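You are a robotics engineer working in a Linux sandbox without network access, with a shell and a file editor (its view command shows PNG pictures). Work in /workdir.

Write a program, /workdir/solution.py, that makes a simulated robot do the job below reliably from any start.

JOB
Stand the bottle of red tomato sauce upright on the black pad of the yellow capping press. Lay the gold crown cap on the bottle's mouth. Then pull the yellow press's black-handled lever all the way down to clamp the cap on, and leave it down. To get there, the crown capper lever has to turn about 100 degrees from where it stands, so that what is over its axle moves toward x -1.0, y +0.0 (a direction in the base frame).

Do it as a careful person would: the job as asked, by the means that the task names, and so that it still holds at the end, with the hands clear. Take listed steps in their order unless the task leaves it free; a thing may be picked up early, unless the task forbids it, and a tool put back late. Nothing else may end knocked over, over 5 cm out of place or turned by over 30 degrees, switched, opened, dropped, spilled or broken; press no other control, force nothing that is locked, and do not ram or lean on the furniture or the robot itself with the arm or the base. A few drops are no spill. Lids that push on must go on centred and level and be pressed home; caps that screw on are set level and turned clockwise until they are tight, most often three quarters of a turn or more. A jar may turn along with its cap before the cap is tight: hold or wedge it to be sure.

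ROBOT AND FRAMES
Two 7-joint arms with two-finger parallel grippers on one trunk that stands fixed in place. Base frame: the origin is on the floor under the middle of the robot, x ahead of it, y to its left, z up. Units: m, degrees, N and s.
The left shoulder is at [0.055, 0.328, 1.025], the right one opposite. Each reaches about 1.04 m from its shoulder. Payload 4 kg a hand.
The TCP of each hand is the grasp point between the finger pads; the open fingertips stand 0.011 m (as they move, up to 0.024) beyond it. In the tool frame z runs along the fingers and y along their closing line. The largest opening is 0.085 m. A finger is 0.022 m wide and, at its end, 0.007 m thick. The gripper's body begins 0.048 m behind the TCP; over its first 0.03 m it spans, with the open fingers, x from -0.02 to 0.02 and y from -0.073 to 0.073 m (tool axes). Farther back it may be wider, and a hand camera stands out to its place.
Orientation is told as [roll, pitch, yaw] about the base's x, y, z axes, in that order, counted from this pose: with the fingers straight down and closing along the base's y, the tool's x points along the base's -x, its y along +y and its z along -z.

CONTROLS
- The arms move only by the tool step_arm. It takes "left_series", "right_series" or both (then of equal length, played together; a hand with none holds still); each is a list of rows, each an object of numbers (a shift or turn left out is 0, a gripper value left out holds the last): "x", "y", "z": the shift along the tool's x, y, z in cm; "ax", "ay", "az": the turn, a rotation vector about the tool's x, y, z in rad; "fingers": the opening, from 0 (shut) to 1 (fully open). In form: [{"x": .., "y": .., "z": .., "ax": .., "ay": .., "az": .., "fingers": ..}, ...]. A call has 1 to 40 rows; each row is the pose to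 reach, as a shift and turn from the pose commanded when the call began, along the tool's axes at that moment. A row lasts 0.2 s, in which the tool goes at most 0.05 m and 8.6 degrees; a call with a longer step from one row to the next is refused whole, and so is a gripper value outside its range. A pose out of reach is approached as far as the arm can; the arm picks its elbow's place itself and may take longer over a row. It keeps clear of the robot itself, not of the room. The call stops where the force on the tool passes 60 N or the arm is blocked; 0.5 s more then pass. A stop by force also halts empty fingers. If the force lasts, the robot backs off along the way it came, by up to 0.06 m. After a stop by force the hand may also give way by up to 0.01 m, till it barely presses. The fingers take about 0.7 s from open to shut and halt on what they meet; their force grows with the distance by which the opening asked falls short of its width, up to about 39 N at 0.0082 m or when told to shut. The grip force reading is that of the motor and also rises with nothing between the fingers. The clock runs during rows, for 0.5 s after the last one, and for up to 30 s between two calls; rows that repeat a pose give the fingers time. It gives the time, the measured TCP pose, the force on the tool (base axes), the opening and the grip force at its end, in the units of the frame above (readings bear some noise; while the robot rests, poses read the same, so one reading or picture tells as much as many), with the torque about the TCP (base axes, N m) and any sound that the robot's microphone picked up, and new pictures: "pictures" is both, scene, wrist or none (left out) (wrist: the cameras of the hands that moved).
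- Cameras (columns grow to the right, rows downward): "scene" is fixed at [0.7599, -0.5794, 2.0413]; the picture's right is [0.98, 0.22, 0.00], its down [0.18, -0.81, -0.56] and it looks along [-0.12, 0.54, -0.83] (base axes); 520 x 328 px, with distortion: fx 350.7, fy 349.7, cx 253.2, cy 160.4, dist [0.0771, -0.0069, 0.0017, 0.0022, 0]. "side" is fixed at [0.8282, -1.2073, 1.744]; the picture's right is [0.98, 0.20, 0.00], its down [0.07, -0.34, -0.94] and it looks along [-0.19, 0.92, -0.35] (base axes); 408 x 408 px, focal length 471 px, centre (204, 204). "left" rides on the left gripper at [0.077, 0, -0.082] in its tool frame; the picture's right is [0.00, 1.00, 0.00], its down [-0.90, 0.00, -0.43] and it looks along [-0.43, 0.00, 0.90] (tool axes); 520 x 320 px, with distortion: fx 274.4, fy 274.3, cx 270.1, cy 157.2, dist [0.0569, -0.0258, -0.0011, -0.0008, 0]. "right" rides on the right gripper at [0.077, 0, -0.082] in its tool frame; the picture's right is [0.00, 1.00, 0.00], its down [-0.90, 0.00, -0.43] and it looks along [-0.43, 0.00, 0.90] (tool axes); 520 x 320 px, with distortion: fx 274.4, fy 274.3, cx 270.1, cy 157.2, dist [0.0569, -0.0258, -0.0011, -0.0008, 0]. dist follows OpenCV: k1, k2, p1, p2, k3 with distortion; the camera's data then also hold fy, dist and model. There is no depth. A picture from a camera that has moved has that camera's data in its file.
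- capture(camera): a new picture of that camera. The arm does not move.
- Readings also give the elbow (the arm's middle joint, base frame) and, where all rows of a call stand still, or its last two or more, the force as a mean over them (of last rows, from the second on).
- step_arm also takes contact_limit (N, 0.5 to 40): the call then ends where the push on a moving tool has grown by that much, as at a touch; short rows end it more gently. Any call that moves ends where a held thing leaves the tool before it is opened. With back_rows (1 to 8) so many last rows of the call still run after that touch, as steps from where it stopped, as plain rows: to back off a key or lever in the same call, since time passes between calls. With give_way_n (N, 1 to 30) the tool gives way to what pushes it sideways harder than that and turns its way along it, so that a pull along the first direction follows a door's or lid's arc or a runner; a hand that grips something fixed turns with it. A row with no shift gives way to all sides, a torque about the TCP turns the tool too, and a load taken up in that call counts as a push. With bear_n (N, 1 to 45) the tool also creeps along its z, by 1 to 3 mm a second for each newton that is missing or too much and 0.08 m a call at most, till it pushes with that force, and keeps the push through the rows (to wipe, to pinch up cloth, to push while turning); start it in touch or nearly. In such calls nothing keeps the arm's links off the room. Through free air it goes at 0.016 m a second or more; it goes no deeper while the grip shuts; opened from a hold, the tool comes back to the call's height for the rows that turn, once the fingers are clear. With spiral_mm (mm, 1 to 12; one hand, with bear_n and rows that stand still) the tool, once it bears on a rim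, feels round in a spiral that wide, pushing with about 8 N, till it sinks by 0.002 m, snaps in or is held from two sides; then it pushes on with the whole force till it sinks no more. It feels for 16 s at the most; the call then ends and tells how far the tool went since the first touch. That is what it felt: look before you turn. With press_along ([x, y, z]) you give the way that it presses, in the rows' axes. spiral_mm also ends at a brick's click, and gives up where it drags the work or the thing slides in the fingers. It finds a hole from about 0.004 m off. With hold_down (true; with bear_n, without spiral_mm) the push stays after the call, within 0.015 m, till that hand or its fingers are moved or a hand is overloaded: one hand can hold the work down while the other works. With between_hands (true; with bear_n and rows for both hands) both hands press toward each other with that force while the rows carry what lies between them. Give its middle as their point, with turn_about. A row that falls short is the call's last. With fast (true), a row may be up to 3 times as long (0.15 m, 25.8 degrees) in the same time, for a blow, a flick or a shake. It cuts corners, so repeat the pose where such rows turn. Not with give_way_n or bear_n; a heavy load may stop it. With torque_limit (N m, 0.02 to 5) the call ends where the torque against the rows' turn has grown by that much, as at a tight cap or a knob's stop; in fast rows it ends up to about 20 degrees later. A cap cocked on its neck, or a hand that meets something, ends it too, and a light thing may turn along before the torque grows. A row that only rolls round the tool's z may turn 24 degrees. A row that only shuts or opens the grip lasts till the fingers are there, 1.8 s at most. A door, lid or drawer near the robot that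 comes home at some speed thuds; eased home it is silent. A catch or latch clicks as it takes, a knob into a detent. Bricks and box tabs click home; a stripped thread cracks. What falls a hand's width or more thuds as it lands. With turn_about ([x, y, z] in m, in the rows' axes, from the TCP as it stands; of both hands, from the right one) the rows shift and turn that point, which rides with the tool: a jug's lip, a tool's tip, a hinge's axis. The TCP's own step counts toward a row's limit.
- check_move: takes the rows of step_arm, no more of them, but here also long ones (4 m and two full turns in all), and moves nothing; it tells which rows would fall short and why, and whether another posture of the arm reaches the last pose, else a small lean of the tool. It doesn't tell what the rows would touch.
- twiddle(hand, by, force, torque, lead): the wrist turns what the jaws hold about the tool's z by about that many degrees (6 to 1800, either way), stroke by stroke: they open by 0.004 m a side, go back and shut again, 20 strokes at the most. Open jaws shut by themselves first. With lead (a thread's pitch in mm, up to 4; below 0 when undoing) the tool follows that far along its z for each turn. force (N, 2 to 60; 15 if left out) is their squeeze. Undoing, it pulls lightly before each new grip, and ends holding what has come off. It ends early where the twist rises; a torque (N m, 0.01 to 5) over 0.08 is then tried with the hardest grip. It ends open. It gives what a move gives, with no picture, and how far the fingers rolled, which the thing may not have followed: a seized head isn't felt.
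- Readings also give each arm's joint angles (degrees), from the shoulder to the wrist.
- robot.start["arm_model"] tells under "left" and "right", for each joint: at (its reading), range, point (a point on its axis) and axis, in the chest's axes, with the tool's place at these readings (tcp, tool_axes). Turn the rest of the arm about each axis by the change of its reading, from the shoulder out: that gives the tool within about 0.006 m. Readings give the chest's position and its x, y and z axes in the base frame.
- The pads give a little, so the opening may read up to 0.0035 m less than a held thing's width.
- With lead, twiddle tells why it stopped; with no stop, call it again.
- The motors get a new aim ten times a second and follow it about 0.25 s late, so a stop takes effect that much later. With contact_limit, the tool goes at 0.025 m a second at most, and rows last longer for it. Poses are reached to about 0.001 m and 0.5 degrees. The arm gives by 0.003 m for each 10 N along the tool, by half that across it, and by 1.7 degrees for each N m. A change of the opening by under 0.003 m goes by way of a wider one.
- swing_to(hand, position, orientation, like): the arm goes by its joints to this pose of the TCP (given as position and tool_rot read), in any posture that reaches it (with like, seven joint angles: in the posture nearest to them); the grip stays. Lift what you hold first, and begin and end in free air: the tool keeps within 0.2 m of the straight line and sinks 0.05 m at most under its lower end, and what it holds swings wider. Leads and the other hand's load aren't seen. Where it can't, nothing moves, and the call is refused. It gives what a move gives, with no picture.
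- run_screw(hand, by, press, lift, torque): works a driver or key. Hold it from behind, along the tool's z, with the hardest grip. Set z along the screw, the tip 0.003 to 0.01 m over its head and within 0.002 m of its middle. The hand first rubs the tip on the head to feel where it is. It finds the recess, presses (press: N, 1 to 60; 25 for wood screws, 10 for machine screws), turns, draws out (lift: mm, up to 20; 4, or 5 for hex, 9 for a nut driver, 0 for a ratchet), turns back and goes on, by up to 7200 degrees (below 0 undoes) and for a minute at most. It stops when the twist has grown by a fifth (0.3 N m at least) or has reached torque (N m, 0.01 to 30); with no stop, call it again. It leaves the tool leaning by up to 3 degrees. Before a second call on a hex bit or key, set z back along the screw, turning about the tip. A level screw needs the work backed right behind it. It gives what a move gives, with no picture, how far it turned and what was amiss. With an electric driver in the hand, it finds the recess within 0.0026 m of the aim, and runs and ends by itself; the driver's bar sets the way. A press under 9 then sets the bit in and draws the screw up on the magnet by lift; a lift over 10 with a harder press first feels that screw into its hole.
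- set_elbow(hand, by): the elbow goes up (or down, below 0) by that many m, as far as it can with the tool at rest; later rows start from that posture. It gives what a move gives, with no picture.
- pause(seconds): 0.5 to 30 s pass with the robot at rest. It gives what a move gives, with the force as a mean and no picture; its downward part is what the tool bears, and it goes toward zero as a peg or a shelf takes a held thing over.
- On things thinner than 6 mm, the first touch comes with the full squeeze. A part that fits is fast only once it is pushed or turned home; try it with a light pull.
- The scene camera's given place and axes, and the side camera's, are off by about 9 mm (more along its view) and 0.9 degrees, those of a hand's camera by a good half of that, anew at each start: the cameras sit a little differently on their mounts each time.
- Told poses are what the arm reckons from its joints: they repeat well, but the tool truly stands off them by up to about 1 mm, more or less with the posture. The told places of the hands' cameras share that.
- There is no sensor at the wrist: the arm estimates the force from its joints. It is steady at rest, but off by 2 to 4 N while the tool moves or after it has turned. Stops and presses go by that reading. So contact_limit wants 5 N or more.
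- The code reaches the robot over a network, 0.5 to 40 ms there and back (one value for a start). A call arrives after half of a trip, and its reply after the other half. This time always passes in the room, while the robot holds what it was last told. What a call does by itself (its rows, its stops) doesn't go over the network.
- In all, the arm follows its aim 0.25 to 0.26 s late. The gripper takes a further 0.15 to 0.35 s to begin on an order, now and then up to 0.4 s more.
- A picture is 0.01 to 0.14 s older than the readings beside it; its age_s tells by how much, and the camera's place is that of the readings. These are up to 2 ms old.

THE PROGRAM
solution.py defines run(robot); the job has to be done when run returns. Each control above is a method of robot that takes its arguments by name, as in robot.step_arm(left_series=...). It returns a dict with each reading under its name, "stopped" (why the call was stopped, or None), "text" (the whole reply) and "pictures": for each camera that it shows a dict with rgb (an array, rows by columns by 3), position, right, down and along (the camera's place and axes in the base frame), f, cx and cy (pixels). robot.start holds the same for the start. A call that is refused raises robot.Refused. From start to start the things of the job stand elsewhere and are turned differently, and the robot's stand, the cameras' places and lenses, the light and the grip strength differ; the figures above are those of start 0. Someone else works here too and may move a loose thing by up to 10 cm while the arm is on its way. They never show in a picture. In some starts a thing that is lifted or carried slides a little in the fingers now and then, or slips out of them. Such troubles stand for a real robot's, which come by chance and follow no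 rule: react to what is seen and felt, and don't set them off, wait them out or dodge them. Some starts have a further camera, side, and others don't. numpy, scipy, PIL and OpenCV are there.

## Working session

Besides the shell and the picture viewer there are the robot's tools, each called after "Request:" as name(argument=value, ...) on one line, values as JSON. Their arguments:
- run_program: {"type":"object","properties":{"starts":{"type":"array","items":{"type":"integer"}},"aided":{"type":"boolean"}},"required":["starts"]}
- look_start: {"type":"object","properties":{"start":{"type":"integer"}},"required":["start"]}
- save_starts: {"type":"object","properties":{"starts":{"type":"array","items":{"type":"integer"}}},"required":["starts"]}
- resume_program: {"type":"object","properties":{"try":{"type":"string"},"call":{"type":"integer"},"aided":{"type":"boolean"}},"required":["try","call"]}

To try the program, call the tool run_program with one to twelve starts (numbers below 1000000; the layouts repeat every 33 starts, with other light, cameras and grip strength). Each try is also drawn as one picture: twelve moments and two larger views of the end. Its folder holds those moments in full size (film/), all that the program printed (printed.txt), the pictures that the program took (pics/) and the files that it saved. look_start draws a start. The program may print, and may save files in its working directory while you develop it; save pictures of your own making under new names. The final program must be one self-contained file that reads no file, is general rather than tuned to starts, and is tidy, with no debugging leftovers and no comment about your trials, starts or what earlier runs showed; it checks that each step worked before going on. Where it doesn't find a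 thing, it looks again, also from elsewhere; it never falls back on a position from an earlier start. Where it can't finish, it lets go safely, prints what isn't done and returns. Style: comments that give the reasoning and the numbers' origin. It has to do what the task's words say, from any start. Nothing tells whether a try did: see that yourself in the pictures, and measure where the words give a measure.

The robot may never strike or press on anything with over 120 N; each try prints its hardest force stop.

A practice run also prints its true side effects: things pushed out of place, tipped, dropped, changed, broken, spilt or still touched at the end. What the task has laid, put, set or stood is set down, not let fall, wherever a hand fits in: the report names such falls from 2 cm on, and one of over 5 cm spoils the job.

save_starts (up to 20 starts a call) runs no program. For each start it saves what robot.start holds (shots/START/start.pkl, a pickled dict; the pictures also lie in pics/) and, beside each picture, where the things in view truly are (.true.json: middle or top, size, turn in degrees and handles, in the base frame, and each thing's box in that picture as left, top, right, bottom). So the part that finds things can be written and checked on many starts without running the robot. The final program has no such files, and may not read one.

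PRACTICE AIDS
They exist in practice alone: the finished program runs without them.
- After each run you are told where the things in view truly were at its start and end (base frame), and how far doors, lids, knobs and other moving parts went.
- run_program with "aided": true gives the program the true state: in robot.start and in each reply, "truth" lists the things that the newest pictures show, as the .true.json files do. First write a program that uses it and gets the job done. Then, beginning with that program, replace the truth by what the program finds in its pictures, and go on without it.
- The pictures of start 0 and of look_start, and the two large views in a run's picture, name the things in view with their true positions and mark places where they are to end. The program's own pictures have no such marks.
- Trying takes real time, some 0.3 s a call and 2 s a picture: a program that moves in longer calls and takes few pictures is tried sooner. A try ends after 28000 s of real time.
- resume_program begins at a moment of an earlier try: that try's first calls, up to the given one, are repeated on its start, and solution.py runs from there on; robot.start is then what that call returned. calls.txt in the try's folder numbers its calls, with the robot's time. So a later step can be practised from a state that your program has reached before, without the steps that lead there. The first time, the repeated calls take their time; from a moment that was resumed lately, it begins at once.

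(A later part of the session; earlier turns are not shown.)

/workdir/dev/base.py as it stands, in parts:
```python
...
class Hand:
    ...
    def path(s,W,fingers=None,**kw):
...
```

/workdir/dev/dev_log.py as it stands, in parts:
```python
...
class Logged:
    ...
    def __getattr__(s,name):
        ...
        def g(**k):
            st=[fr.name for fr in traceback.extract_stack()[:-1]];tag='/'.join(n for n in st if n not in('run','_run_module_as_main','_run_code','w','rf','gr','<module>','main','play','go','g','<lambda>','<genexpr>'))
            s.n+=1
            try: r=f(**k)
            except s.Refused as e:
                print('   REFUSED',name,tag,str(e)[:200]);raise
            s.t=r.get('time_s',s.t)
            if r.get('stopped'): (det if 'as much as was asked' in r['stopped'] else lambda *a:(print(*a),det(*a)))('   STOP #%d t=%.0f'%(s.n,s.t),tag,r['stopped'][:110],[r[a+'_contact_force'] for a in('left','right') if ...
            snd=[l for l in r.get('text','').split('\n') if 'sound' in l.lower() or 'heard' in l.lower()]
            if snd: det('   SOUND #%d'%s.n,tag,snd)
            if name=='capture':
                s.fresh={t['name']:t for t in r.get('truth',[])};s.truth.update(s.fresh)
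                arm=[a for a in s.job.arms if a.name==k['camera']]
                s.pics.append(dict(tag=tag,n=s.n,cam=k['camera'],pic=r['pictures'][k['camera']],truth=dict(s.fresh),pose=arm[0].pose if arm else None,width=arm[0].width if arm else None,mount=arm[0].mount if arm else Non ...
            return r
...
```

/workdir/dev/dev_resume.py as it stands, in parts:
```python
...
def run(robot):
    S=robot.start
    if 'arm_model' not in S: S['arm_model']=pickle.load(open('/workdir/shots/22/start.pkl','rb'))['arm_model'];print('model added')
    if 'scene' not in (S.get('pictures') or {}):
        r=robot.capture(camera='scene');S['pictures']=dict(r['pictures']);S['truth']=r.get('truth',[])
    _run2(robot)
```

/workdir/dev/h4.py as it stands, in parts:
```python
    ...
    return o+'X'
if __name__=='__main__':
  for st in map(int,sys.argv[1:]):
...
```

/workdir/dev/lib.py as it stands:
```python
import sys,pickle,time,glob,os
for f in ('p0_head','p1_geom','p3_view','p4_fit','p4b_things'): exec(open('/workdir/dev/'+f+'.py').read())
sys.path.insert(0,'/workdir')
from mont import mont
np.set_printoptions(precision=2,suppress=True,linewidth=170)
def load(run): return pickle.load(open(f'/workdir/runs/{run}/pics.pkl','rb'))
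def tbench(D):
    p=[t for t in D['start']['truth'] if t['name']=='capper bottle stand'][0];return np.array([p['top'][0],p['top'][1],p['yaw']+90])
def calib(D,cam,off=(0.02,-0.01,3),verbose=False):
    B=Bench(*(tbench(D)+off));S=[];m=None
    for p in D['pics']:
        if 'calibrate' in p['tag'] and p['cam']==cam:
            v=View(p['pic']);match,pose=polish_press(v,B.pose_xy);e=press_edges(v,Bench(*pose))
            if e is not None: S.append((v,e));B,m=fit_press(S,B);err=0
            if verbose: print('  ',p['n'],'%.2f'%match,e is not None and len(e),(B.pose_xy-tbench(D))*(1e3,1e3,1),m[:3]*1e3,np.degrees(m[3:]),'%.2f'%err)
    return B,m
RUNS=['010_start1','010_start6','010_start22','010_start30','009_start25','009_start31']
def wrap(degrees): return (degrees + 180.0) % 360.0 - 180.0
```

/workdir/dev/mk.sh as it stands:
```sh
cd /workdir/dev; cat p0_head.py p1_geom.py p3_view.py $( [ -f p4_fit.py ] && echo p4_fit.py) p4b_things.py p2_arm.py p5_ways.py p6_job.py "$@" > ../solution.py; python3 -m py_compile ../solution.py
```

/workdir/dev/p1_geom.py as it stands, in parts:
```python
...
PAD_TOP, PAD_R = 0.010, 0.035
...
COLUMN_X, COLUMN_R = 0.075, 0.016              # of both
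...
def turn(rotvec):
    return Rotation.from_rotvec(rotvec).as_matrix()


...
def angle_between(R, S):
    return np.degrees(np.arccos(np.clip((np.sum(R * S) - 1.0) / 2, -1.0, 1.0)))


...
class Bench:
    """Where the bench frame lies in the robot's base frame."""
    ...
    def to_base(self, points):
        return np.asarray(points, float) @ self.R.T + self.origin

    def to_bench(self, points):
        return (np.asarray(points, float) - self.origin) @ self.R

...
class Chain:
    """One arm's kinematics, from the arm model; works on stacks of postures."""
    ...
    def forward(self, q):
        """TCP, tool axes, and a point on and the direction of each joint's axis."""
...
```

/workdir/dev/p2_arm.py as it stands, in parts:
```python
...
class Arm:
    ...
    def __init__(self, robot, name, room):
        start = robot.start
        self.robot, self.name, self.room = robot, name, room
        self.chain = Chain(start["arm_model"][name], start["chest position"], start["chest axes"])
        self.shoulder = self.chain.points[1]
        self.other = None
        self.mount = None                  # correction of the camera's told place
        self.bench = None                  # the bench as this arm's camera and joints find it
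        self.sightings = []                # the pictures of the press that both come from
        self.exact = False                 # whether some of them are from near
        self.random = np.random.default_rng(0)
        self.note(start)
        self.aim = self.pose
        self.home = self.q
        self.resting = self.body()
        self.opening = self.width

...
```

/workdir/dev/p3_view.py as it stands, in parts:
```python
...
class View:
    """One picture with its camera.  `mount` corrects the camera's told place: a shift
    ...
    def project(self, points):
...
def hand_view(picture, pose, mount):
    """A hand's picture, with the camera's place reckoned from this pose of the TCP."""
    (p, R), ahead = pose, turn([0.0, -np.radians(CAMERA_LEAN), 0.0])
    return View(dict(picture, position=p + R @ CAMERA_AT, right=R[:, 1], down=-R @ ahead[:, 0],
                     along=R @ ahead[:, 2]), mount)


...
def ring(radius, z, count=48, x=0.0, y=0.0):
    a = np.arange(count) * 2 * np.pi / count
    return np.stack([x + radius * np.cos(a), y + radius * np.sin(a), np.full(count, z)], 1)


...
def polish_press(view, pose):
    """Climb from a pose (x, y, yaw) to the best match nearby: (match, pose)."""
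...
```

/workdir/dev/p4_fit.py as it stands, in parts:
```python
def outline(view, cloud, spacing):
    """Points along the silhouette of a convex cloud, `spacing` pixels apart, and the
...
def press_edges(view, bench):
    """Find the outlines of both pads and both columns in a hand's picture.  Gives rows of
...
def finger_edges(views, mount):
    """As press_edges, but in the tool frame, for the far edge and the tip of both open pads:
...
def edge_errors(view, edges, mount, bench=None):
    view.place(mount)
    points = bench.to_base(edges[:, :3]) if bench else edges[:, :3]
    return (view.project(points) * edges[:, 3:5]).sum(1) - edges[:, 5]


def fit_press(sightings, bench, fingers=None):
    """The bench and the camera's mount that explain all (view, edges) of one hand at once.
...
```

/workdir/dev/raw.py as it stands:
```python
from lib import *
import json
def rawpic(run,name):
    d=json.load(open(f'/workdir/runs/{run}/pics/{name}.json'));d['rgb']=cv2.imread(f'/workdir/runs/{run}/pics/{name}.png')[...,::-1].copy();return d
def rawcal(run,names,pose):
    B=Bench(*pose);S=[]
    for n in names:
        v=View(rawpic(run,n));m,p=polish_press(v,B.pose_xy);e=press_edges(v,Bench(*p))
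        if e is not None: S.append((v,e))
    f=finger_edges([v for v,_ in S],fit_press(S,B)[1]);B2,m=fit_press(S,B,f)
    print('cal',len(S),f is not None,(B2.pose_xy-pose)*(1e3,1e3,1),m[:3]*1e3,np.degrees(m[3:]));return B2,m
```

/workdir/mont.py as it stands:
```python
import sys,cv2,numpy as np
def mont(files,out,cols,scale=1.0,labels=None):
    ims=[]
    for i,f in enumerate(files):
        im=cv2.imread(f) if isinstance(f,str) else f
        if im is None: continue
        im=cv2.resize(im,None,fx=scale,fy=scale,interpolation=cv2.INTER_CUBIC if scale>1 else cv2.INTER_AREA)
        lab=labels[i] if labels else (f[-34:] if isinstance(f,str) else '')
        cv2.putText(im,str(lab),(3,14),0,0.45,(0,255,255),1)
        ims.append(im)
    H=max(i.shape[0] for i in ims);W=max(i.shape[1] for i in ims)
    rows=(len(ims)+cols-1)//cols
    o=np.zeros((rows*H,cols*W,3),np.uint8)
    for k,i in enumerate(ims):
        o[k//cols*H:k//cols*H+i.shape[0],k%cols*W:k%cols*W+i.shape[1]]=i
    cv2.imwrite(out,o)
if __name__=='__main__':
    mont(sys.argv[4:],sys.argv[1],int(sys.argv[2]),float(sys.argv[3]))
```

Request:
resume_program(try="033_start204", call=116, aided=true)

```text
start 204: the program ran to its end; ended at 168 s after 2 calls; force stops 0; side effects: chapa17 is still touched; picture: runs/035_start204/film.png
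truly, at the start (base frame, m): sauce bottle middle [0.296, -0.565, 0.97], turned -39.0 degrees; capper bottle stand top [0.56, -0.686, 0.87], turned 180.0 degrees; crown cap middle [0.498, -0.556, 0.863], turned 174.0 degrees; first sauce bottle mouth top [0.296, -0.565, 1.08], turned -39.0 degrees; crown capper lever middle [0.516, -0.74, 1.407], turned to 0.0 degrees (shut 0.0, open 105.0); brass weight middle [0.1, -0.636, 0.891], turned 180.0 degrees; brass weight middle [0.03, -0.636, 0.883], turned -180.0 degrees; left balance pan middle [0.035, -0.886, 0.966], slid to 0.0 (shut 0.0, open 0.02); brass weight middle [-0.025, -0.636, 0.878], turned 180.0 degrees; brass weight middle [-0.07, -0.636, 0.874], turned 180.0 degrees; balance beam middle [-0.09, -0.887, 0.934], turned to 0.0 degrees (shut 0.0, open 8.0); crown capper ram middle [0.56, -0.686, 1.243], slid to 0.0 (shut 0.0, open 0.088); bottling bench label drawer middle [-0.04, -0.661, 0.752], slid to 0.0 (shut 0.0, open 0.234); bottling bench cap drawer middle [0.4, -0.661, 0.752], slid to 0.0 (shut 0.0, open 0.234)
truly, at the end (base frame, m): sauce bottle middle [0.564, -0.684, 0.98], turned -9.0 degrees; crown cap middle [0.564, -0.687, 1.094], turned 167.0 degrees; first sauce bottle mouth top [0.564, -0.684, 1.09], turned -9.0 degrees; crown capper lever middle [0.516, -0.74, 1.407], turned to 0.0 degrees (shut 0.0, open 105.0); crown capper ram middle [0.56, -0.686, 1.243], slid to 0.0 (shut 0.0, open 0.088); cork middle [0.614, -0.902, 0.88], turned 92.0 degrees; cork middle [0.535, -0.909, 0.88], turned -120.0 degrees; cork middle [0.658, -0.917, 0.88], turned -21.0 degrees; cork middle [0.612, -0.943, 0.88], turned 157.0 degrees; cork middle [0.689, -0.919, 0.88], turned -27.0 degrees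; cork middle [0.529, -0.949, 0.88], turned -82.0 degrees; cork middle [0.724, -0.912, 0.88], turned 15.0 degrees; bottle corker ram middle [0.82, -0.686, 1.398], slid to 0.0 (shut 0.0, open 0.1); wooden tray middle [0.62, -0.966, 0.885], turned 180.0 degrees; cork middle [0.57, -0.977, 0.88], turned 7.0 degrees; cork middle [0.528, -0.982, 0.88], turned -80.0 degrees
truly, parts that move: crown capper lever turns from 0 (shut) to 105 (open) degrees: 0 at the start, 0 to 0 on the way, 0 at the end; left balance pan slides from 0 (shut) to 20 (open) mm: 0 at the start, 0 to 0 on the way, 0 at the end; balance beam turns from 0 (shut) to 8 (open) degrees: 0 at the start, 0 to 0 on the way, 0 at the end; crown capper ram slides from 0 (shut) to 88 (open) mm: 0 at the start, 0 to 0 on the way, 0 at the end; bottling bench label drawer slides from 0 (shut) to 234 (open) mm: 0 at the start, 0 to 0 on the way, 0 at the end; bottling bench cap drawer slides from 0 (shut) to 234 (open) mm: 0 at the start, 0 to 0 on the way, 0 at the end; bottling bench cork drawer slides from 0 (shut) to 234 (open) mm: 0 at the start, 0 to 0 on the way, 0 at the end; bottle corker ram slides from 0 (shut) to 100 (open) mm: 0 at the start, 0 to 0 on the way, 0 at the end
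168.5 [0.5594, -0.6781, 1.1163] [0.2, -45.0, -90.7] [22.2, 57.3, 99.5, 72.1, 144.0, -69.2, -34.1] 0.0308 [0.0, -1.1, 3.6]
right [('sauce bottle', [0.564, -0.684, 0.98], 0), ('crown cap', [0.564, -0.687, 1.094], 3)]
scene [('sauce bottle', [0.564, -0.684, 0.98], 0), ('crown cap', [0.564, -0.687, 1.094], 3)]
```

```bash
cd /workdir/dev; sh mk.sh; cat > c38.py <<'E'
from raw import *
R=lambda s:['%03d_right'%int(x) for x in s.split()]
run='033_start204';B,m=rawcal(run,R('3 7 12 18 41 51 59 64 69'),np.array([0.56,-0.686,270.]))
ims=[];labs=[]
for n in R('3 7 12 18 32 41 51 59 64 69 116 121 136 143 149'):
    v=View(rawpic(run,n),m);P=B.to_base([[0,0,0.01],[0,0.26,0.01],[0.075,0,0.2]]);p0=v.project(P);d=np.linalg.norm(P-v.position,axis=1)
    if n in R('116 136 143 41 69 59'):
        im=cv2.resize(v.picture['rgb'][...,::-1],None,fx=2,fy=2,interpolation=cv2.INTER_CUBIC)
        for cloud in(ring(PAD_R,PAD_TOP),ring(0.04,PAD_TOP,y=0.26),np.vstack([ring(COLUMN_R,z,48,COLUMN_X,0) for z in(0.045,0.35)]),np.vstack([ring(COLUMN_R,z,48,COLUMN_X,0.26) for z in(0.045,0.29)])):
            for q in v.project(outline(v,B.to_base(cloud),4)[0]): cv2.circle(im,tuple(((q+.5)*2-.5).round().astype(int)),1,(255,255,0),-1)
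        ims.append(im[:520,300:]);labs.append(n)
    e=press_edges(v,B)
    print(n,'pos',B.to_bench(v.told_position),'right',v.told_axes[:,0]@B.R,None if e is None else ((v.project(P)-p0)*d[:,None]/274*1e3).round(1).tolist())
mont(ims,'/workdir/v/a.png',2,1,labs)
E
python3 c38.py
```

```text
cal 8 True [-0.73  0.23 -0.66] [-3.63  1.32 -0.74] [-0.53  0.27  0.82]
003_right pos [-0.16 -0.29  0.4 ] right [-0.88  0.48 -0.  ] [[1.3, 4.0], [2.5, 4.3], [0.6, 3.7]]
007_right pos [-0.12 -0.12  0.4 ] right [-0.42 -0.74 -0.53] [[0.9, 0.6], [2.3, 0.7], [1.5, 0.9]]
012_right pos [-0.11 -0.12  0.4 ] right [ 0.87 -0.5   0.  ] [[-0.7, 3.2], [-1.5, 5.2], [-0.8, 2.2]]
018_right pos [-0.18 -0.07  0.4 ] right [0.65 0.54 0.53] [[-4.1, -1.5], [-4.9, -1.4], [-5.2, -1.6]]
032_right pos [-0.22 -0.62  0.34] right [-0.97  0.25  0.  ] [[2.0, 7.5], [2.1, 10.7], [0.2, 10.4]]
041_right pos [-0.11 -0.1   0.16] right [-0.87  0.5  -0.  ] [[-1.4, 2.6], [0.1, 5.7], [-8.5, 9.7]]
051_right pos [-0.11 -0.1   0.16] right [-0.26 -0.46 -0.85] [[-0.7, -1.6], [-1.8, -1.0], [-11.2, -7.9]]
059_right pos [-0.1  -0.01  0.24] right [ 0.65 -0.76 -0.  ] None
064_right pos [-0.1  -0.01  0.24] right [0.65 0.55 0.53] [[0.8, -1.3], [3.1, -3.1], [17.7, 2.8]]
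069_right pos [-0.18  0.08  0.21] right [-0.01  1.    0.  ] [[-1.3, -1.4], [0.2, -0.6], [-4.1, 6.3]]
116_right pos [-0.23  0.    0.09] right [-0.  1. -0.] [[-3.8, -2.4], [-5.7, 0.5], [-5.3, -3.0]]
121_right pos [-0.28 -0.06  0.19] right [0. 1. 0.] None
136_right pos [-0.23  0.    0.11] right [0. 1. 0.] [[-3.2, -2.6], [-4.4, -0.4], [-6.1, -4.2]]
143_right pos [-0.16 -0.    0.27] right [-0.  1.  0.] None
149_right pos [-0.27 -0.1   0.19] right [-0.26  0.97 -0.  ] None
```

View /workdir/v/a.png

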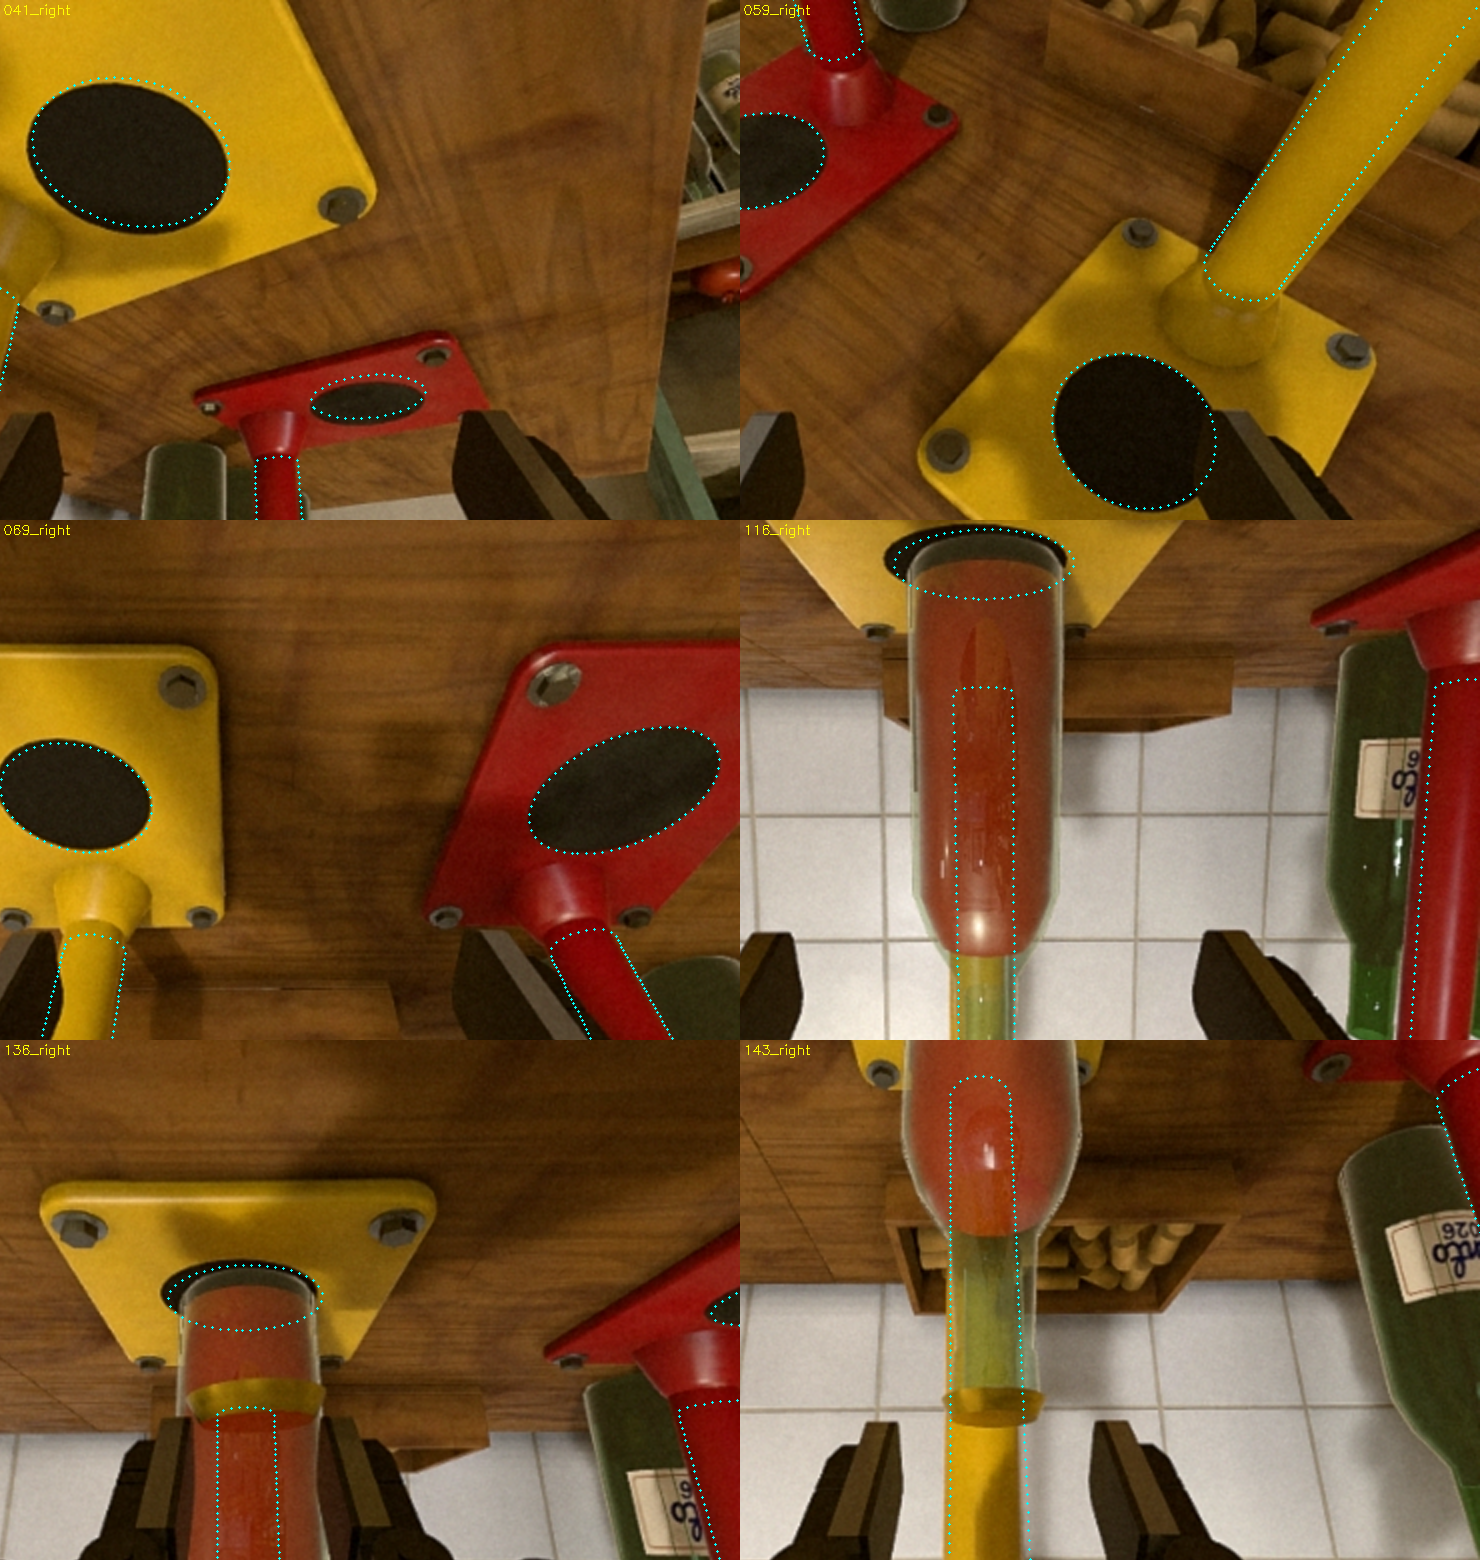

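```bash
cd /workdir/dev; sed -i 's/pose=arm\[0\].pose if arm else None,/pose=arm[0].pose if arm else None,q=arm[0].q if arm else None,/' dev_log.py; sh mk.sh dev_log.py dev_run.py; cat > c39.py <<'E'
from raw import *
B=Bench(0.56,-0.686,270.)
for f in sorted(glob.glob('/workdir/runs/033_start204/pics/*_right.json'))[18:]:
    n=os.path.basename(f)[:-5];v=View(rawpic('033_start204',n));e=B.to_bench(v.position);a=v.axes[:,2]@B.R
    print(n,e,'at 0.24:',e+0.24*a,'0.30:',e+0.3*a)
E
python3 c39.py
```

```text
143_right [-0.16  0.    0.27] at 0.24: [ 0.07 -0.    0.19] 0.30: [ 0.12 -0.    0.17]
149_right [-0.28 -0.1   0.19] at 0.24: [-0.13 -0.06  0.01] 0.30: [-0.09 -0.05 -0.04]
155_right [ 0.1  -0.19  0.2 ] at 0.24: [ 0.1  -0.03  0.02] 0.30: [ 0.1   0.   -0.03]
163_right [-0.19  0.02  0.19] at 0.24: [-0.08  0.13  0.01] 0.30: [-0.05  0.16 -0.04]
170_right [-0.08 -0.32  0.19] at 0.24: [-0.08 -0.17  0.01] 0.30: [-0.08 -0.13 -0.04]
178_right [-0.21  0.27  0.24] at 0.24: [-0.1   0.37  0.05] 0.30: [-0.08  0.4   0.01]
187_right [-0.13 -0.6   0.19] at 0.24: [-0.08 -0.45  0.01] 0.30: [-0.07 -0.41 -0.04]
196_right [-0.06  0.13  0.18] at 0.24: [0.13 0.13 0.04] 0.30: [0.18 0.13 0.01]
207_right [ 0.08 -0.34  0.14] at 0.24: [ 0.18 -0.17  0.01] 0.30: [ 0.2  -0.13 -0.03]
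212_right [-0.26 -0.7   0.19] at 0.24: [-0.11 -0.7   0.01] 0.30: [-0.07 -0.7  -0.04]
224_right [-0.17 -0.21  0.19] at 0.24: [-0.13 -0.06  0.01] 0.30: [-0.12 -0.03 -0.04]
227_right [-0.   -0.2   0.24] at 0.24: [ 0.08 -0.07  0.06] 0.30: [ 0.1  -0.03  0.02]
233_right [-0.18 -0.04  0.14] at 0.24: [-0.08  0.13  0.01] 0.30: [-0.05  0.17 -0.03]
236_right [-0.16 -0.3   0.19] at 0.24: [-0.08 -0.17  0.01] 0.30: [-0.06 -0.14 -0.04]
241_right [-0.19  0.29  0.19] at 0.24: [-0.08  0.4   0.01] 0.30: [-0.05  0.43 -0.04]
248_right [-0.09 -0.64  0.24] at 0.24: [-0.09 -0.49  0.05] 0.30: [-0.09 -0.45  0.01]
258_right [0.08 0.13 0.22] at 0.24: [0.18 0.13 0.01] 0.30: [ 0.21  0.13 -0.05]
269_right [ 0.04 -0.25  0.19] at 0.24: [ 0.18 -0.17  0.01] 0.30: [ 0.21 -0.15 -0.04]
274_right [-0.26 -0.74  0.19] at 0.24: [-0.11 -0.7   0.01] 0.30: [-0.07 -0.69 -0.04]
```

Request:
run_program(starts=[204,222,228], aided=true)

```text
start 204: the program ran to its end; ended at 263 s after 163 calls; force stops 0; side effects: none; picture: runs/036_start204/film.png
truly, at the start (base frame, m): sauce bottle middle [0.296, -0.565, 0.97], turned -39.0 degrees; capper bottle stand top [0.56, -0.686, 0.87], turned 180.0 degrees; crown cap middle [0.498, -0.556, 0.863], turned 174.0 degrees; first sauce bottle mouth top [0.296, -0.565, 1.08], turned -39.0 degrees; crown capper lever middle [0.516, -0.74, 1.407], turned to 0.0 degrees (shut 0.0, open 105.0); brass weight middle [0.1, -0.636, 0.891], turned 180.0 degrees; brass weight middle [0.03, -0.636, 0.883], turned -180.0 degrees; left balance pan middle [0.035, -0.886, 0.966], slid to 0.0 (shut 0.0, open 0.02); brass weight middle [-0.025, -0.636, 0.878], turned 180.0 degrees; brass weight middle [-0.07, -0.636, 0.874], turned 180.0 degrees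; balance beam middle [-0.09, -0.887, 0.934], turned to 0.0 degrees (shut 0.0, open 8.0); crown capper ram middle [0.56, -0.686, 1.243], slid to 0.0 (shut 0.0, open 0.088); bottling bench label drawer middle [-0.04, -0.661, 0.752], slid to 0.0 (shut 0.0, open 0.234); bottling bench cap drawer middle [0.4, -0.661, 0.752], slid to 0.0 (shut 0.0, open 0.234)
truly, at the end (base frame, m): sauce bottle middle [0.559, -0.684, 0.98], turned -29.0 degrees; crown cap middle [38.45, 29.2, -99.997], turned 167.0 degrees; first sauce bottle mouth top [0.559, -0.684, 1.09], turned -29.0 degrees; crown capper lever middle [0.516, -0.549, 1.247], turned to 103.2 degrees (shut 0.0, open 105.0); brass weight middle [0.1, -0.636, 0.891], turned 180.0 degrees; brass weight middle [0.03, -0.636, 0.883], turned -180.0 degrees; left balance pan middle [0.035, -0.886, 0.966], slid to 0.0 (shut 0.0, open 0.02); brass weight middle [-0.025, -0.636, 0.878], turned 180.0 degrees; brass weight middle [-0.07, -0.636, 0.874], turned 180.0 degrees; balance beam middle [-0.09, -0.887, 0.934], turned to 0.0 degrees (shut 0.0, open 8.0); crown capper ram middle [0.56, -0.686, 1.156], slid to 0.0865 (shut 0.0, open 0.088); bottling bench label drawer middle [-0.04, -0.661, 0.752], slid to 0.0 (shut 0.0, open 0.234); bottling bench cap drawer middle [0.4, -0.661, 0.752], slid to 0.0 (shut 0.0, open 0.234)
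truly, parts that move: crown capper lever turns from 0 (shut) to 105 (open) degrees: 0 at the start, 0 to 103.3 on the way, 103.2 at the end; left balance pan slides from 0 (shut) to 20 (open) mm: 0 at the start, 0 to 0 on the way, 0 at the end; balance beam turns from 0 (shut) to 8 (open) degrees: 0 at the start, 0 to 0 on the way, 0 at the end; crown capper ram slides from 0 (shut) to 88 (open) mm: 0 at the start, 0 to 86.6 on the way, 86.5 at the end; bottling bench label drawer slides from 0 (shut) to 234 (open) mm: 0 at the start, 0 to 0 on the way, 0 at the end; bottling bench cap drawer slides from 0 (shut) to 234 (open) mm: 0 at the start, 0 to 0 on the way, 0 at the end; bottle corker ram slides from 0 (shut) to 100 (open) mm: 0 at the start, 0 to 0 on the way, 0 at the end; bottle corker lever turns from 0 (shut) to 105 (open) degrees: 0 at the start, 0 to 0 on the way, 0 at the end
calls 163 cpu 14

start 222: the program ran to its end; ended at 225 s after 142 calls; force stops 0; side effects: none; picture: runs/036_start222/film.png
truly, at the start (base frame, m): sauce bottle middle [0.583, -0.346, 0.97], turned 75.0 degrees; capper bottle stand top [0.736, -0.04, 0.87], turned -90.0 degrees; crown cap middle [0.631, 0.249, 0.863], turned -170.0 degrees; first sauce bottle mouth top [0.583, -0.346, 1.08], turned 75.0 degrees; crown capper lever middle [0.79, -0.084, 1.407], turned to 0.0 degrees (shut 0.0, open 105.0); brass weight middle [0.686, -0.5, 0.891], turned -90.0 degrees
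truly, at the end (base frame, m): sauce bottle middle [0.738, -0.039, 0.98], turned 75.0 degrees; capper bottle stand top [0.736, -0.04, 0.87], turned -90.0 degrees; crown cap middle [-29.15, 37.85, -99.997], turned -175.0 degrees; first sauce bottle mouth top [0.738, -0.039, 1.09], turned 75.0 degrees; crown capper lever middle [0.599, -0.084, 1.247], turned to 103.2 degrees (shut 0.0, open 105.0); brass weight middle [0.686, -0.5, 0.891], turned -90.0 degrees
truly, parts that move: crown capper lever turns from 0 (shut) to 105 (open) degrees: 0 at the start, 0 to 103.3 on the way, 103.2 at the end; crown capper ram slides from 0 (shut) to 88 (open) mm: 0 at the start, 0 to 86.5 on the way, 86.5 at the end; bottle corker ram slides from 0 (shut) to 100 (open) mm: 0 at the start, 0 to 0 on the way, 0 at the end; bottling bench cap drawer slides from 0 (shut) to 234 (open) mm: 0 at the start, 0 to 0 on the way, 0 at the end; bottle corker lever turns from 0 (shut) to 105 (open) degrees: 0 at the start, 0 to 0 on the way, 0 at the end; bottling bench cork drawer slides from 0 (shut) to 234 (open) mm: 0 at the start, 0 to 0 on the way, 0 at the end; left balance pan slides from 0 (shut) to 20 (open) mm: 0 at the start, 0 to 0 on the way, 0 at the end; right balance pan slides from 0 (shut) to 20 (open) mm: 0 at the start, 0 to 0 on the way, 0 at the end
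calls 142 cpu 12

start 228: the program ran to its end; ended at 325 s after 190 calls; force stops 0; side effects: none; picture: runs/036_start228/film.png
truly, at the start (base frame, m): sauce bottle middle [0.89, -0.354, 0.97], turned -45.0 degrees; capper bottle stand top [0.846, -0.054, 0.87], turned -135.0 degrees; crown cap middle [0.943, 0.013, 0.863], turned -171.0 degrees; first sauce bottle mouth top [0.89, -0.354, 1.08], turned -45.0 degrees; crown capper lever middle [0.852, -0.123, 1.407], turned to 0.0 degrees (shut 0.0, open 105.0); brass weight middle [0.436, -0.393, 0.883], turned -135.0 degrees; brass weight middle [0.485, -0.344, 0.891], turned -135.0 degrees; brass weight middle [0.397, -0.432, 0.878], turned -135.0 degrees; brass weight middle [0.365, -0.464, 0.874], turned -135.0 degrees; brass weight middle [0.337, -0.492, 0.871], turned -135.0 degrees; brass weight middle [0.273, -0.485, 0.868], turned -135.0 degrees; left balance pan middle [0.616, -0.566, 0.966], slid to 0.0 (shut 0.0, open 0.02); soap block middle [0.223, -0.591, 0.879], turned -55.0 degrees; bottling bench label drawer middle [0.404, -0.46, 0.752], slid to 0.0 (shut 0.0, open 0.234); balance beam middle [0.528, -0.655, 0.934], turned to 0.0 degrees (shut 0.0, open 8.0); right balance pan middle [0.439, -0.743, 0.966], slid to 0.0 (shut 0.0, open 0.02)
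truly, at the end (base frame, m): sauce bottle middle [0.845, -0.053, 0.98], turned -45.0 degrees; capper bottle stand top [0.846, -0.054, 0.87], turned -135.0 degrees; crown cap middle [6.505, 47.871, -99.997], turned -171.0 degrees; first sauce bottle mouth top [0.845, -0.053, 1.09], turned -45.0 degrees; crown capper lever middle [0.718, 0.012, 1.247], turned to 103.2 degrees (shut 0.0, open 105.0); brass weight middle [0.436, -0.393, 0.883], turned -135.0 degrees; brass weight middle [0.485, -0.344, 0.891], turned -135.0 degrees; brass weight middle [0.397, -0.432, 0.878], turned -135.0 degrees; brass weight middle [0.365, -0.464, 0.874], turned -135.0 degrees; brass weight middle [0.337, -0.492, 0.871], turned -135.0 degrees; brass weight middle [0.273, -0.485, 0.868], turned -135.0 degrees; left balance pan middle [0.616, -0.566, 0.966], slid to 0.0 (shut 0.0, open 0.02); soap block middle [0.223, -0.591, 0.879], turned -55.0 degrees; bottling bench label drawer middle [0.404, -0.46, 0.752], slid to 0.0 (shut 0.0, open 0.234); balance beam middle [0.528, -0.655, 0.934], turned to 0.0 degrees (shut 0.0, open 8.0); right balance pan middle [0.439, -0.743, 0.966], slid to 0.0 (shut 0.0, open 0.02)
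truly, parts that move: crown capper lever turns from 0 (shut) to 105 (open) degrees: 0 at the start, 0 to 103.3 on the way, 103.2 at the end; left balance pan slides from 0 (shut) to 20 (open) mm: 0 at the start, 0 to 0 on the way, 0 at the end; bottling bench label drawer slides from 0 (shut) to 234 (open) mm: 0 at the start, 0 to 0 on the way, 0 at the end; balance beam turns from 0 (shut) to 8 (open) degrees: 0 at the start, 0 to 0 on the way, 0 at the end; right balance pan slides from 0 (shut) to 20 (open) mm: 0 at the start, 0 to 0 on the way, 0 at the end; crown capper ram slides from 0 (shut) to 88 (open) mm: 0 at the start, 0 to 86.5 on the way, 86.5 at the end; bottle corker ram slides from 0 (shut) to 100 (open) mm: 0 at the start, 0 to 0 on the way, 0 at the end; bottling bench cap drawer slides from 0 (shut) to 234 (open) mm: 0 at the start, 0 to 0 on the way, 0 at the end
calls 190 cpu 17
```

```bash
cd /workdir/dev; cat > j1.py <<'E'
from lib import *
def prep(run):
    D=load(run);S=D['start'];out={}
    for cam in('left','right'):
        P=[p for p in D['pics'] if p['cam']==cam]
        if not P: continue
        ch=Chain(S['arm_model'][cam],S['chest position'],S['chest axes']);TB=Bench(*tbench(D));L=[]
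        for p in P:
            v=hand_view(p['pic'],p['pose'],None);m,pose=polish_press(v,TB.pose_xy)
            e=press_edges(v,Bench(*pose)) if 'calibrate' in p['tag'] else press_edges(hand_view(p['pic'],p['pose'],p['mount']),TB)
            if e is not None: L.append((p,v,e))
        out[cam]=ch,TB,L
    return out
def jac(ch,q):
    p,R,pts,ax=ch.forward(q[None]);return np.cross(ax[0],p[0]-pts[0]).T,ax[0].T
def fit(ch,TB,L,fingers,sd,verbose=True):
    J=[jac(ch,p['q']) for p,_,_ in L]
    def res(x,items=None):
        rows=[]
        for (p,v,e),(Jp,Jr) in zip(*(items or (L,J))):
            P,R=p['pose'];P=P+Jp@x[9:];R=turn(Jr@x[9:])@R;ah=turn([0,-np.radians(CAMERA_LEAN),0])
            v.told_position=P+R@CAMERA_AT;v.told_axes=np.array([R[:,1],-R@ah[:,0],R@ah[:,2]]).T
            rows.append(edge_errors(v,e,x[3:9],Bench(*x[:3])))
        return rows
    f=lambda x:np.concatenate(res(x)+([3*edge_errors(*fingers,x[3:9])] if fingers else [])+[0.3*x[3:9]/MOUNT_SPREAD,x[9:]/sd])
    x=least_squares(f,np.r_[TB.pose_xy,np.zeros(13)],loss='soft_l1',f_scale=0.4,x_scale=np.r_[0.001,0.001,0.2,np.full(13,0.001)]).x
    return x,res
if __name__=='__main__':
  for run in sys.argv[1:]:
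    for cam,(ch,TB,L) in prep(run).items():
        C=[l for l in L if 'calibrate' in l[0]['tag']];O=[l for l in L if 'calibrate' not in l[0]['tag']]
        fg=finger_edges([v for _,v,_ in C],fit_press([(v,e) for _,v,e in C],TB)[1])
        for name,T,sd in(('none',C,1e-6),('cal',C,0.005),('all',L,0.005)):
            x,res=fit(ch,TB,T,fg,sd);rms=lambda I:' '.join('%.2f'%np.sqrt((r**2).mean()) for r in res(x,(I,[jac(ch,p['q']) for p,_,_ in I])))
            print(run,cam,name,(x[:3]-TB.pose_xy)*(1e3,1e3,1),np.degrees(x[9:]),'\n     ',rms(C),'|',rms(O))
E
python3 j1.py 036_start204 036_start222 036_start228
```

```text
036_start204 right none [-1.94  0.9  -1.14] [-0.  0.  0.  0.  0.  0. -0.] 
      1.07 0.46 1.12 1.74 3.48 1.75 2.03 1.72 | 1.28
036_start204 right cal [-1.86 -0.98 -0.35] [ 0.11  0.29 -0.   -0.21  0.33  0.41 -0.55] 
      0.30 0.32 0.31 0.30 0.69 0.65 1.04 0.44 | 0.31
036_start204 right all [-1.98 -1.13 -0.36] [ 0.1   0.29  0.01 -0.21  0.33  0.41 -0.54] 
      0.31 0.32 0.31 0.30 0.69 0.65 1.05 0.44 | 0.29
036_start222 right none [ 0.13 -0.06  0.07] [ 0.  0. -0.  0. -0.  0. -0.] 
      0.32 0.32 0.35 0.31 1.00 0.75 0.97 0.78 | 0.37 0.37
036_start222 right cal [-0.98  0.12 -0.05] [-0.    0.05 -0.04  0.   -0.06  0.04 -0.05] 
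      0.27 0.30 0.36 0.34 1.04 0.64 0.79 0.68 | 0.56 0.48
036_start222 right all [-0.48  0.05  0.01] [-0.    0.01 -0.01  0.01 -0.05  0.02 -0.03] 
      0.26 0.29 0.31 0.33 1.03 0.71 0.83 0.75 | 0.38 0.36
036_start228 left none [-1.26  1.74 -0.27] [-0.  0. -0. -0.  0.  0.  0.] 
      0.32 0.68 0.45 0.54 | 0.96 0.68 0.67 0.53 1.02
036_start228 left cal [-0.32 -0.06 -0.17] [ 0.   -0.04 -0.15  0.02  0.25  0.04 -0.09] 
      0.31 0.55 0.40 0.42 | 0.82 0.89 1.20 1.21 0.65
036_start228 left all [ 0.06  0.72 -0.1 ] [ 0.01 -0.   -0.06 -0.07  0.12  0.06  0.  ] 
      0.32 0.60 0.43 0.44 | 0.68 0.43 0.39 0.44 0.49
036_start228 right none [-0.23 -0.07 -0.25] [ 0.  0. -0.  0.  0. -0. -0.] 
      0.41 0.45 0.37 0.46 0.63 1.59 0.74 0.60 | 0.99 1.42
036_start228 right cal [-1.39  0.39 -0.44] [ 0.04  0.09  0.02 -0.   -0.01 -0.   -0.51] 
      0.42 0.48 0.42 0.49 0.60 1.52 0.56 0.53 | 1.55 1.52
036_start228 right all [-1.04  2.07 -0.16] [ 0.07  0.02 -0.08 -0.05 -0.02  0.01 -0.27] 
      0.41 0.48 0.45 0.46 0.56 1.71 0.58 0.59 | 0.53 1.38
```

```bash
cd /workdir/dev; cat > j2.py <<'E'
from j1 import *
import copy
for run in sys.argv[1:]:
    for cam,(ch,TB,L) in prep(run).items():
        C=[l for l in L if 'calibrate' in l[0]['tag']]
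        fg=finger_edges([v for _,v,_ in C],fit_press([(v,e) for _,v,e in C],TB)[1])
        J=[jac(ch,p['q']) for p,_,_ in L];F=L[0][1].focal.copy()
        free=[]
        for p,v,e in L:
            m=least_squares(lambda m:edge_errors(v,e,m,TB),np.zeros(6),x_scale=0.001).x;free.append(np.sqrt((edge_errors(v,e,m,TB)**2).mean()))
        print(run,cam,'free ',np.array(free))
        print('   told cam vs tcp',[ '%.1f/%.2f'%(1e3*np.linalg.norm(np.array(p['pic']['position'])-p['pose'][0]-p['pose'][1]@CAMERA_AT),angle_between(View(p['pic']).told_axes,v.told_axes)) for p,v,e in L])
        for name,mask,cam_pose in(('base','',0),('campose','',1),('z','z',0),('f','f',0),('zf','zf',0),('zf campose','zf',1),('tilt','zt',0)):
            def res(x):
                rows=[]
                for (p,v,e),(Jp,Jr) in zip(L,J):
                    P,R=p['pose'];ah=turn([0,-np.radians(CAMERA_LEAN),0]);pos=P+R@CAMERA_AT;ax=np.array([R[:,1],-R@ah[:,0],R@ah[:,2]]).T
                    if cam_pose: pos=np.array(p['pic']['position']);ax=Rotation.from_matrix(np.array([p['pic'][k] for k in('right','down','along')]).T).as_matrix()
                    T=turn(Jr@x[9:16]);v.told_position=P+Jp@x[9:16]+T@(pos-P);v.told_axes=T@ax;v.focal=F*(1+x[17])
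                    B=Bench(*x[:3]);B.origin[2]+=x[16];B.R=turn([x[18],x[19],0])@B.R
                    rows.append(edge_errors(v,e,x[3:9],B))
                return rows
            sd=np.array([0.01 if 'z' in mask else 1e-7,0.02 if 'f' in mask else 1e-7]+[0.02 if 't' in mask else 1e-7]*2)
            f=lambda x:np.concatenate(res(x)+([3*edge_errors(*fg,x[3:9])] if fg else [])+[0.3*x[3:9]/MOUNT_SPREAD,x[9:16]/0.005,x[16:]/sd])
            x=least_squares(f,np.r_[TB.pose_xy,np.zeros(17)],loss='soft_l1',f_scale=0.4,x_scale=np.r_[0.001,0.001,0.2,np.full(17,0.001)]).x
            print('   %-10s'%name,np.array([np.sqrt((r**2).mean()) for r in res(x)]),(x[:3]-TB.pose_xy)*(1e3,1e3,1),np.degrees(x[9:16]),x[16:]*1e3)
E
python3 j2.py 036_start204 036_start222 036_start228
```

```text
036_start204 right free  [0.29 0.28 0.27 0.27 0.25 0.35 0.34 0.32 0.36]
   told cam vs tcp ['0.6/0.10', '0.8/0.03', '0.9/0.08', '0.6/0.07', '0.5/0.05', '0.7/0.07', '0.3/0.08', '0.5/0.08', '0.4/0.05']
   base       [0.31 0.32 0.31 0.3  0.29 0.69 0.65 1.05 0.44] [-1.98 -1.13 -0.36] [ 0.1   0.29  0.01 -0.21  0.33  0.41 -0.54] [ 0. -0.  0. -0.]
   campose    [0.3  0.3  0.29 0.32 0.26 0.67 0.67 1.04 0.49] [-2.38 -1.96 -0.42] [-0.    0.26  0.01 -0.24  0.34  0.38 -0.49] [ 0.  0.  0. -0.]
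   z          [0.3  0.32 0.3  0.3  0.3  0.66 0.65 1.07 0.46] [-1.75 -0.9  -0.33] [ 0.14  0.27  0.03 -0.22  0.31  0.41 -0.55] [ 0.54 -0.    0.    0.  ]
   f          [0.31 0.32 0.31 0.3  0.29 0.69 0.65 1.05 0.44] [-2.06 -1.15 -0.36] [ 0.09  0.29  0.   -0.2   0.33  0.41 -0.54] [ 0.   -0.57 -0.   -0.  ]
   zf         [0.31 0.32 0.3  0.29 0.29 0.67 0.64 1.07 0.46] [-1.87 -0.96 -0.33] [ 0.13  0.27  0.02 -0.22  0.32  0.41 -0.54] [ 0.55 -0.69  0.    0.  ]
   zf campose [0.3  0.3  0.29 0.32 0.26 0.67 0.66 1.04 0.49] [-2.37 -1.96 -0.42] [ 0.    0.25  0.01 -0.24  0.34  0.38 -0.49] [ 0.06 -0.01  0.   -0.  ]
   tilt       [0.31 0.31 0.29 0.3  0.3  0.65 0.63 1.07 0.49] [-1.86 -0.78 -0.33] [ 0.14  0.27  0.02 -0.22  0.32  0.41 -0.54] [ 0.7  -0.    0.86  0.79]
036_start222 right free  [0.24 0.26 0.28 0.3  0.29 0.33 0.4  0.34 0.27 0.29]
   told cam vs tcp ['0.9/0.15', '0.8/0.15', '0.3/0.15', '1.0/0.15', '0.9/0.14', '0.9/0.10', '1.0/0.15', '0.6/0.12', '1.1/0.17', '1.3/0.14']
   base       [0.26 0.29 0.31 0.33 1.03 0.71 0.83 0.75 0.38 0.36] [-0.48  0.05  0.01] [-0.    0.01 -0.01  0.01 -0.05  0.02 -0.03] [ 0. -0.  0.  0.]
   campose    [0.27 0.3  0.3  0.3  1.   0.64 0.78 0.7  0.46 0.42] [-0.71 -0.29 -0.03] [-0.   -0.04  0.01  0.    0.01  0.   -0.04] [ 0. -0.  0.  0.]
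   z          [0.27 0.29 0.31 0.33 1.04 0.68 0.8  0.73 0.42 0.36] [-0.76  0.2  -0.02] [ 0.   -0.04 -0.03  0.02 -0.04  0.02 -0.08] [ 0.84 -0.   -0.    0.  ]
   f          [0.26 0.29 0.31 0.33 1.03 0.71 0.83 0.75 0.38 0.36] [-0.48  0.04  0.01] [-0.    0.01 -0.01  0.01 -0.05  0.02 -0.03] [ 0.   -0.01  0.    0.  ]
   zf         [0.27 0.29 0.31 0.33 1.06 0.67 0.79 0.74 0.42 0.36] [-0.94  0.03 -0.01] [ 0.   -0.04 -0.03  0.02 -0.05  0.02 -0.06] [ 1.   -1.22 -0.    0.  ]
   zf campose [0.27 0.3  0.31 0.3  1.02 0.62 0.77 0.7  0.49 0.42] [-0.87 -0.35 -0.04] [-0.   -0.06  0.    0.01  0.01  0.01 -0.05] [ 0.34 -0.58  0.    0.  ]
   tilt       [0.27 0.27 0.31 0.35 1.04 0.68 0.78 0.73 0.43 0.38] [-1.16 -0.11 -0.03] [-0.   -0.01 -0.02  0.02 -0.05  0.02 -0.08] [ 1.12 -0.   -1.96  3.57]
036_start228 left free  [0.26 0.33 0.29 0.35 0.33 0.26 0.26 0.3  0.33]
   told cam vs tcp ['1.4/0.13', '1.2/0.04', '1.5/0.03', '1.5/0.07', '1.4/0.08', '1.7/0.03', '1.5/0.06', '1.7/0.10', '1.5/0.14']
   base       [0.32 0.6  0.43 0.44 0.68 0.43 0.39 0.44 0.49] [ 0.06  0.72 -0.1 ] [ 0.01 -0.   -0.06 -0.07  0.12  0.06  0.  ] [-0. -0.  0.  0.]
   campose    [0.29 0.62 0.41 0.47 0.61 0.58 0.48 0.49 0.5 ] [ 0.65 -0.61 -0.25] [ 0.02 -0.02 -0.11 -0.07  0.14  0.06  0.13] [-0. -0.  0.  0.]
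   z          [0.32 0.6  0.43 0.44 0.68 0.43 0.39 0.44 0.49] [ 0.07  0.72 -0.1 ] [ 0.01 -0.   -0.06 -0.07  0.12  0.06  0.  ] [-0.01 -0.    0.    0.  ]
   f          [0.32 0.59 0.4  0.42 0.72 0.43 0.39 0.4  0.5 ] [-0.48  0.84 -0.07] [ 0.   -0.   -0.05 -0.03  0.13  0.06 -0.08] [ 0.   -2.77  0.    0.  ]
   zf         [0.33 0.59 0.41 0.42 0.71 0.43 0.39 0.39 0.5 ] [-0.73  0.77 -0.09] [ 0.01 -0.01 -0.07 -0.02  0.14  0.06 -0.08] [ 0.21 -3.35  0.    0.  ]
   zf campose [0.31 0.59 0.38 0.43 0.67 0.57 0.45 0.41 0.52] [-0.3  -0.48 -0.2 ] [ 0.01 -0.02 -0.11 -0.01  0.15  0.07  0.  ] [ 0.03 -4.57  0.    0.  ]
   tilt       [0.28 0.65 0.4  0.43 0.72 0.37 0.36 0.39 0.48] [-0.25  1.18 -0.11] [ 0.01  0.01 -0.03 -0.06  0.08  0.06  0.03] [-0.05 -0.    2.91  3.6 ]
036_start228 right free  [0.38 0.37 0.31 0.41 0.42 0.38 0.45 0.38 0.36 0.43]
   told cam vs tcp ['0.5/0.08', '0.7/0.12', '0.9/0.13', '0.8/0.10', '0.5/0.07', '1.0/0.06', '0.8/0.05', '0.6/0.09', '0.7/0.02', '0.7/0.12']
   base       [0.41 0.48 0.45 0.46 0.56 1.71 0.58 0.59 0.53 1.38] [-1.04  2.07 -0.16] [ 0.07  0.02 -0.08 -0.05 -0.02  0.01 -0.27] [ 0. -0. -0.  0.]
   campose    [0.43 0.43 0.35 0.46 0.62 1.72 0.59 0.57 0.51 1.48] [-0.9   1.05 -0.22] [ 0.04 -0.01 -0.05 -0.02 -0.05 -0.   -0.32] [-0. -0. -0.  0.]
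   z          [0.42 0.47 0.4  0.46 0.56 1.68 0.58 0.56 0.52 1.44] [-0.87  1.15 -0.16] [ 0.06 -0.09 -0.01  0.   -0.01 -0.01 -0.08] [ 1.93 -0.   -0.    0.  ]
   f          [0.41 0.46 0.46 0.45 0.55 1.7  0.57 0.61 0.53 1.41] [-1.12  1.89 -0.15] [ 0.07  0.03 -0.08 -0.04 -0.02  0.01 -0.29] [ 0.   -1.13 -0.    0.  ]
   zf         [0.42 0.46 0.4  0.46 0.56 1.67 0.57 0.57 0.52 1.46] [-0.94  1.05 -0.16] [ 0.06 -0.08 -0.01  0.01 -0.01 -0.01 -0.08] [ 1.9  -0.79 -0.    0.  ]
   zf campose [0.43 0.43 0.35 0.46 0.61 1.72 0.59 0.58 0.51 1.47] [-0.96  1.25 -0.22] [ 0.04  0.02 -0.07 -0.03 -0.05  0.   -0.38] [-0.47 -0.21 -0.    0.  ]
   tilt       [0.4  0.59 0.37 0.44 0.6  1.62 0.52 0.49 0.47 1.4 ] [-1.74  0.24 -0.03] [ 0.02  0.21 -0.08 -0.04  0.01  0.05  0.32] [-1.   -0.   -7.38  7.21]
```

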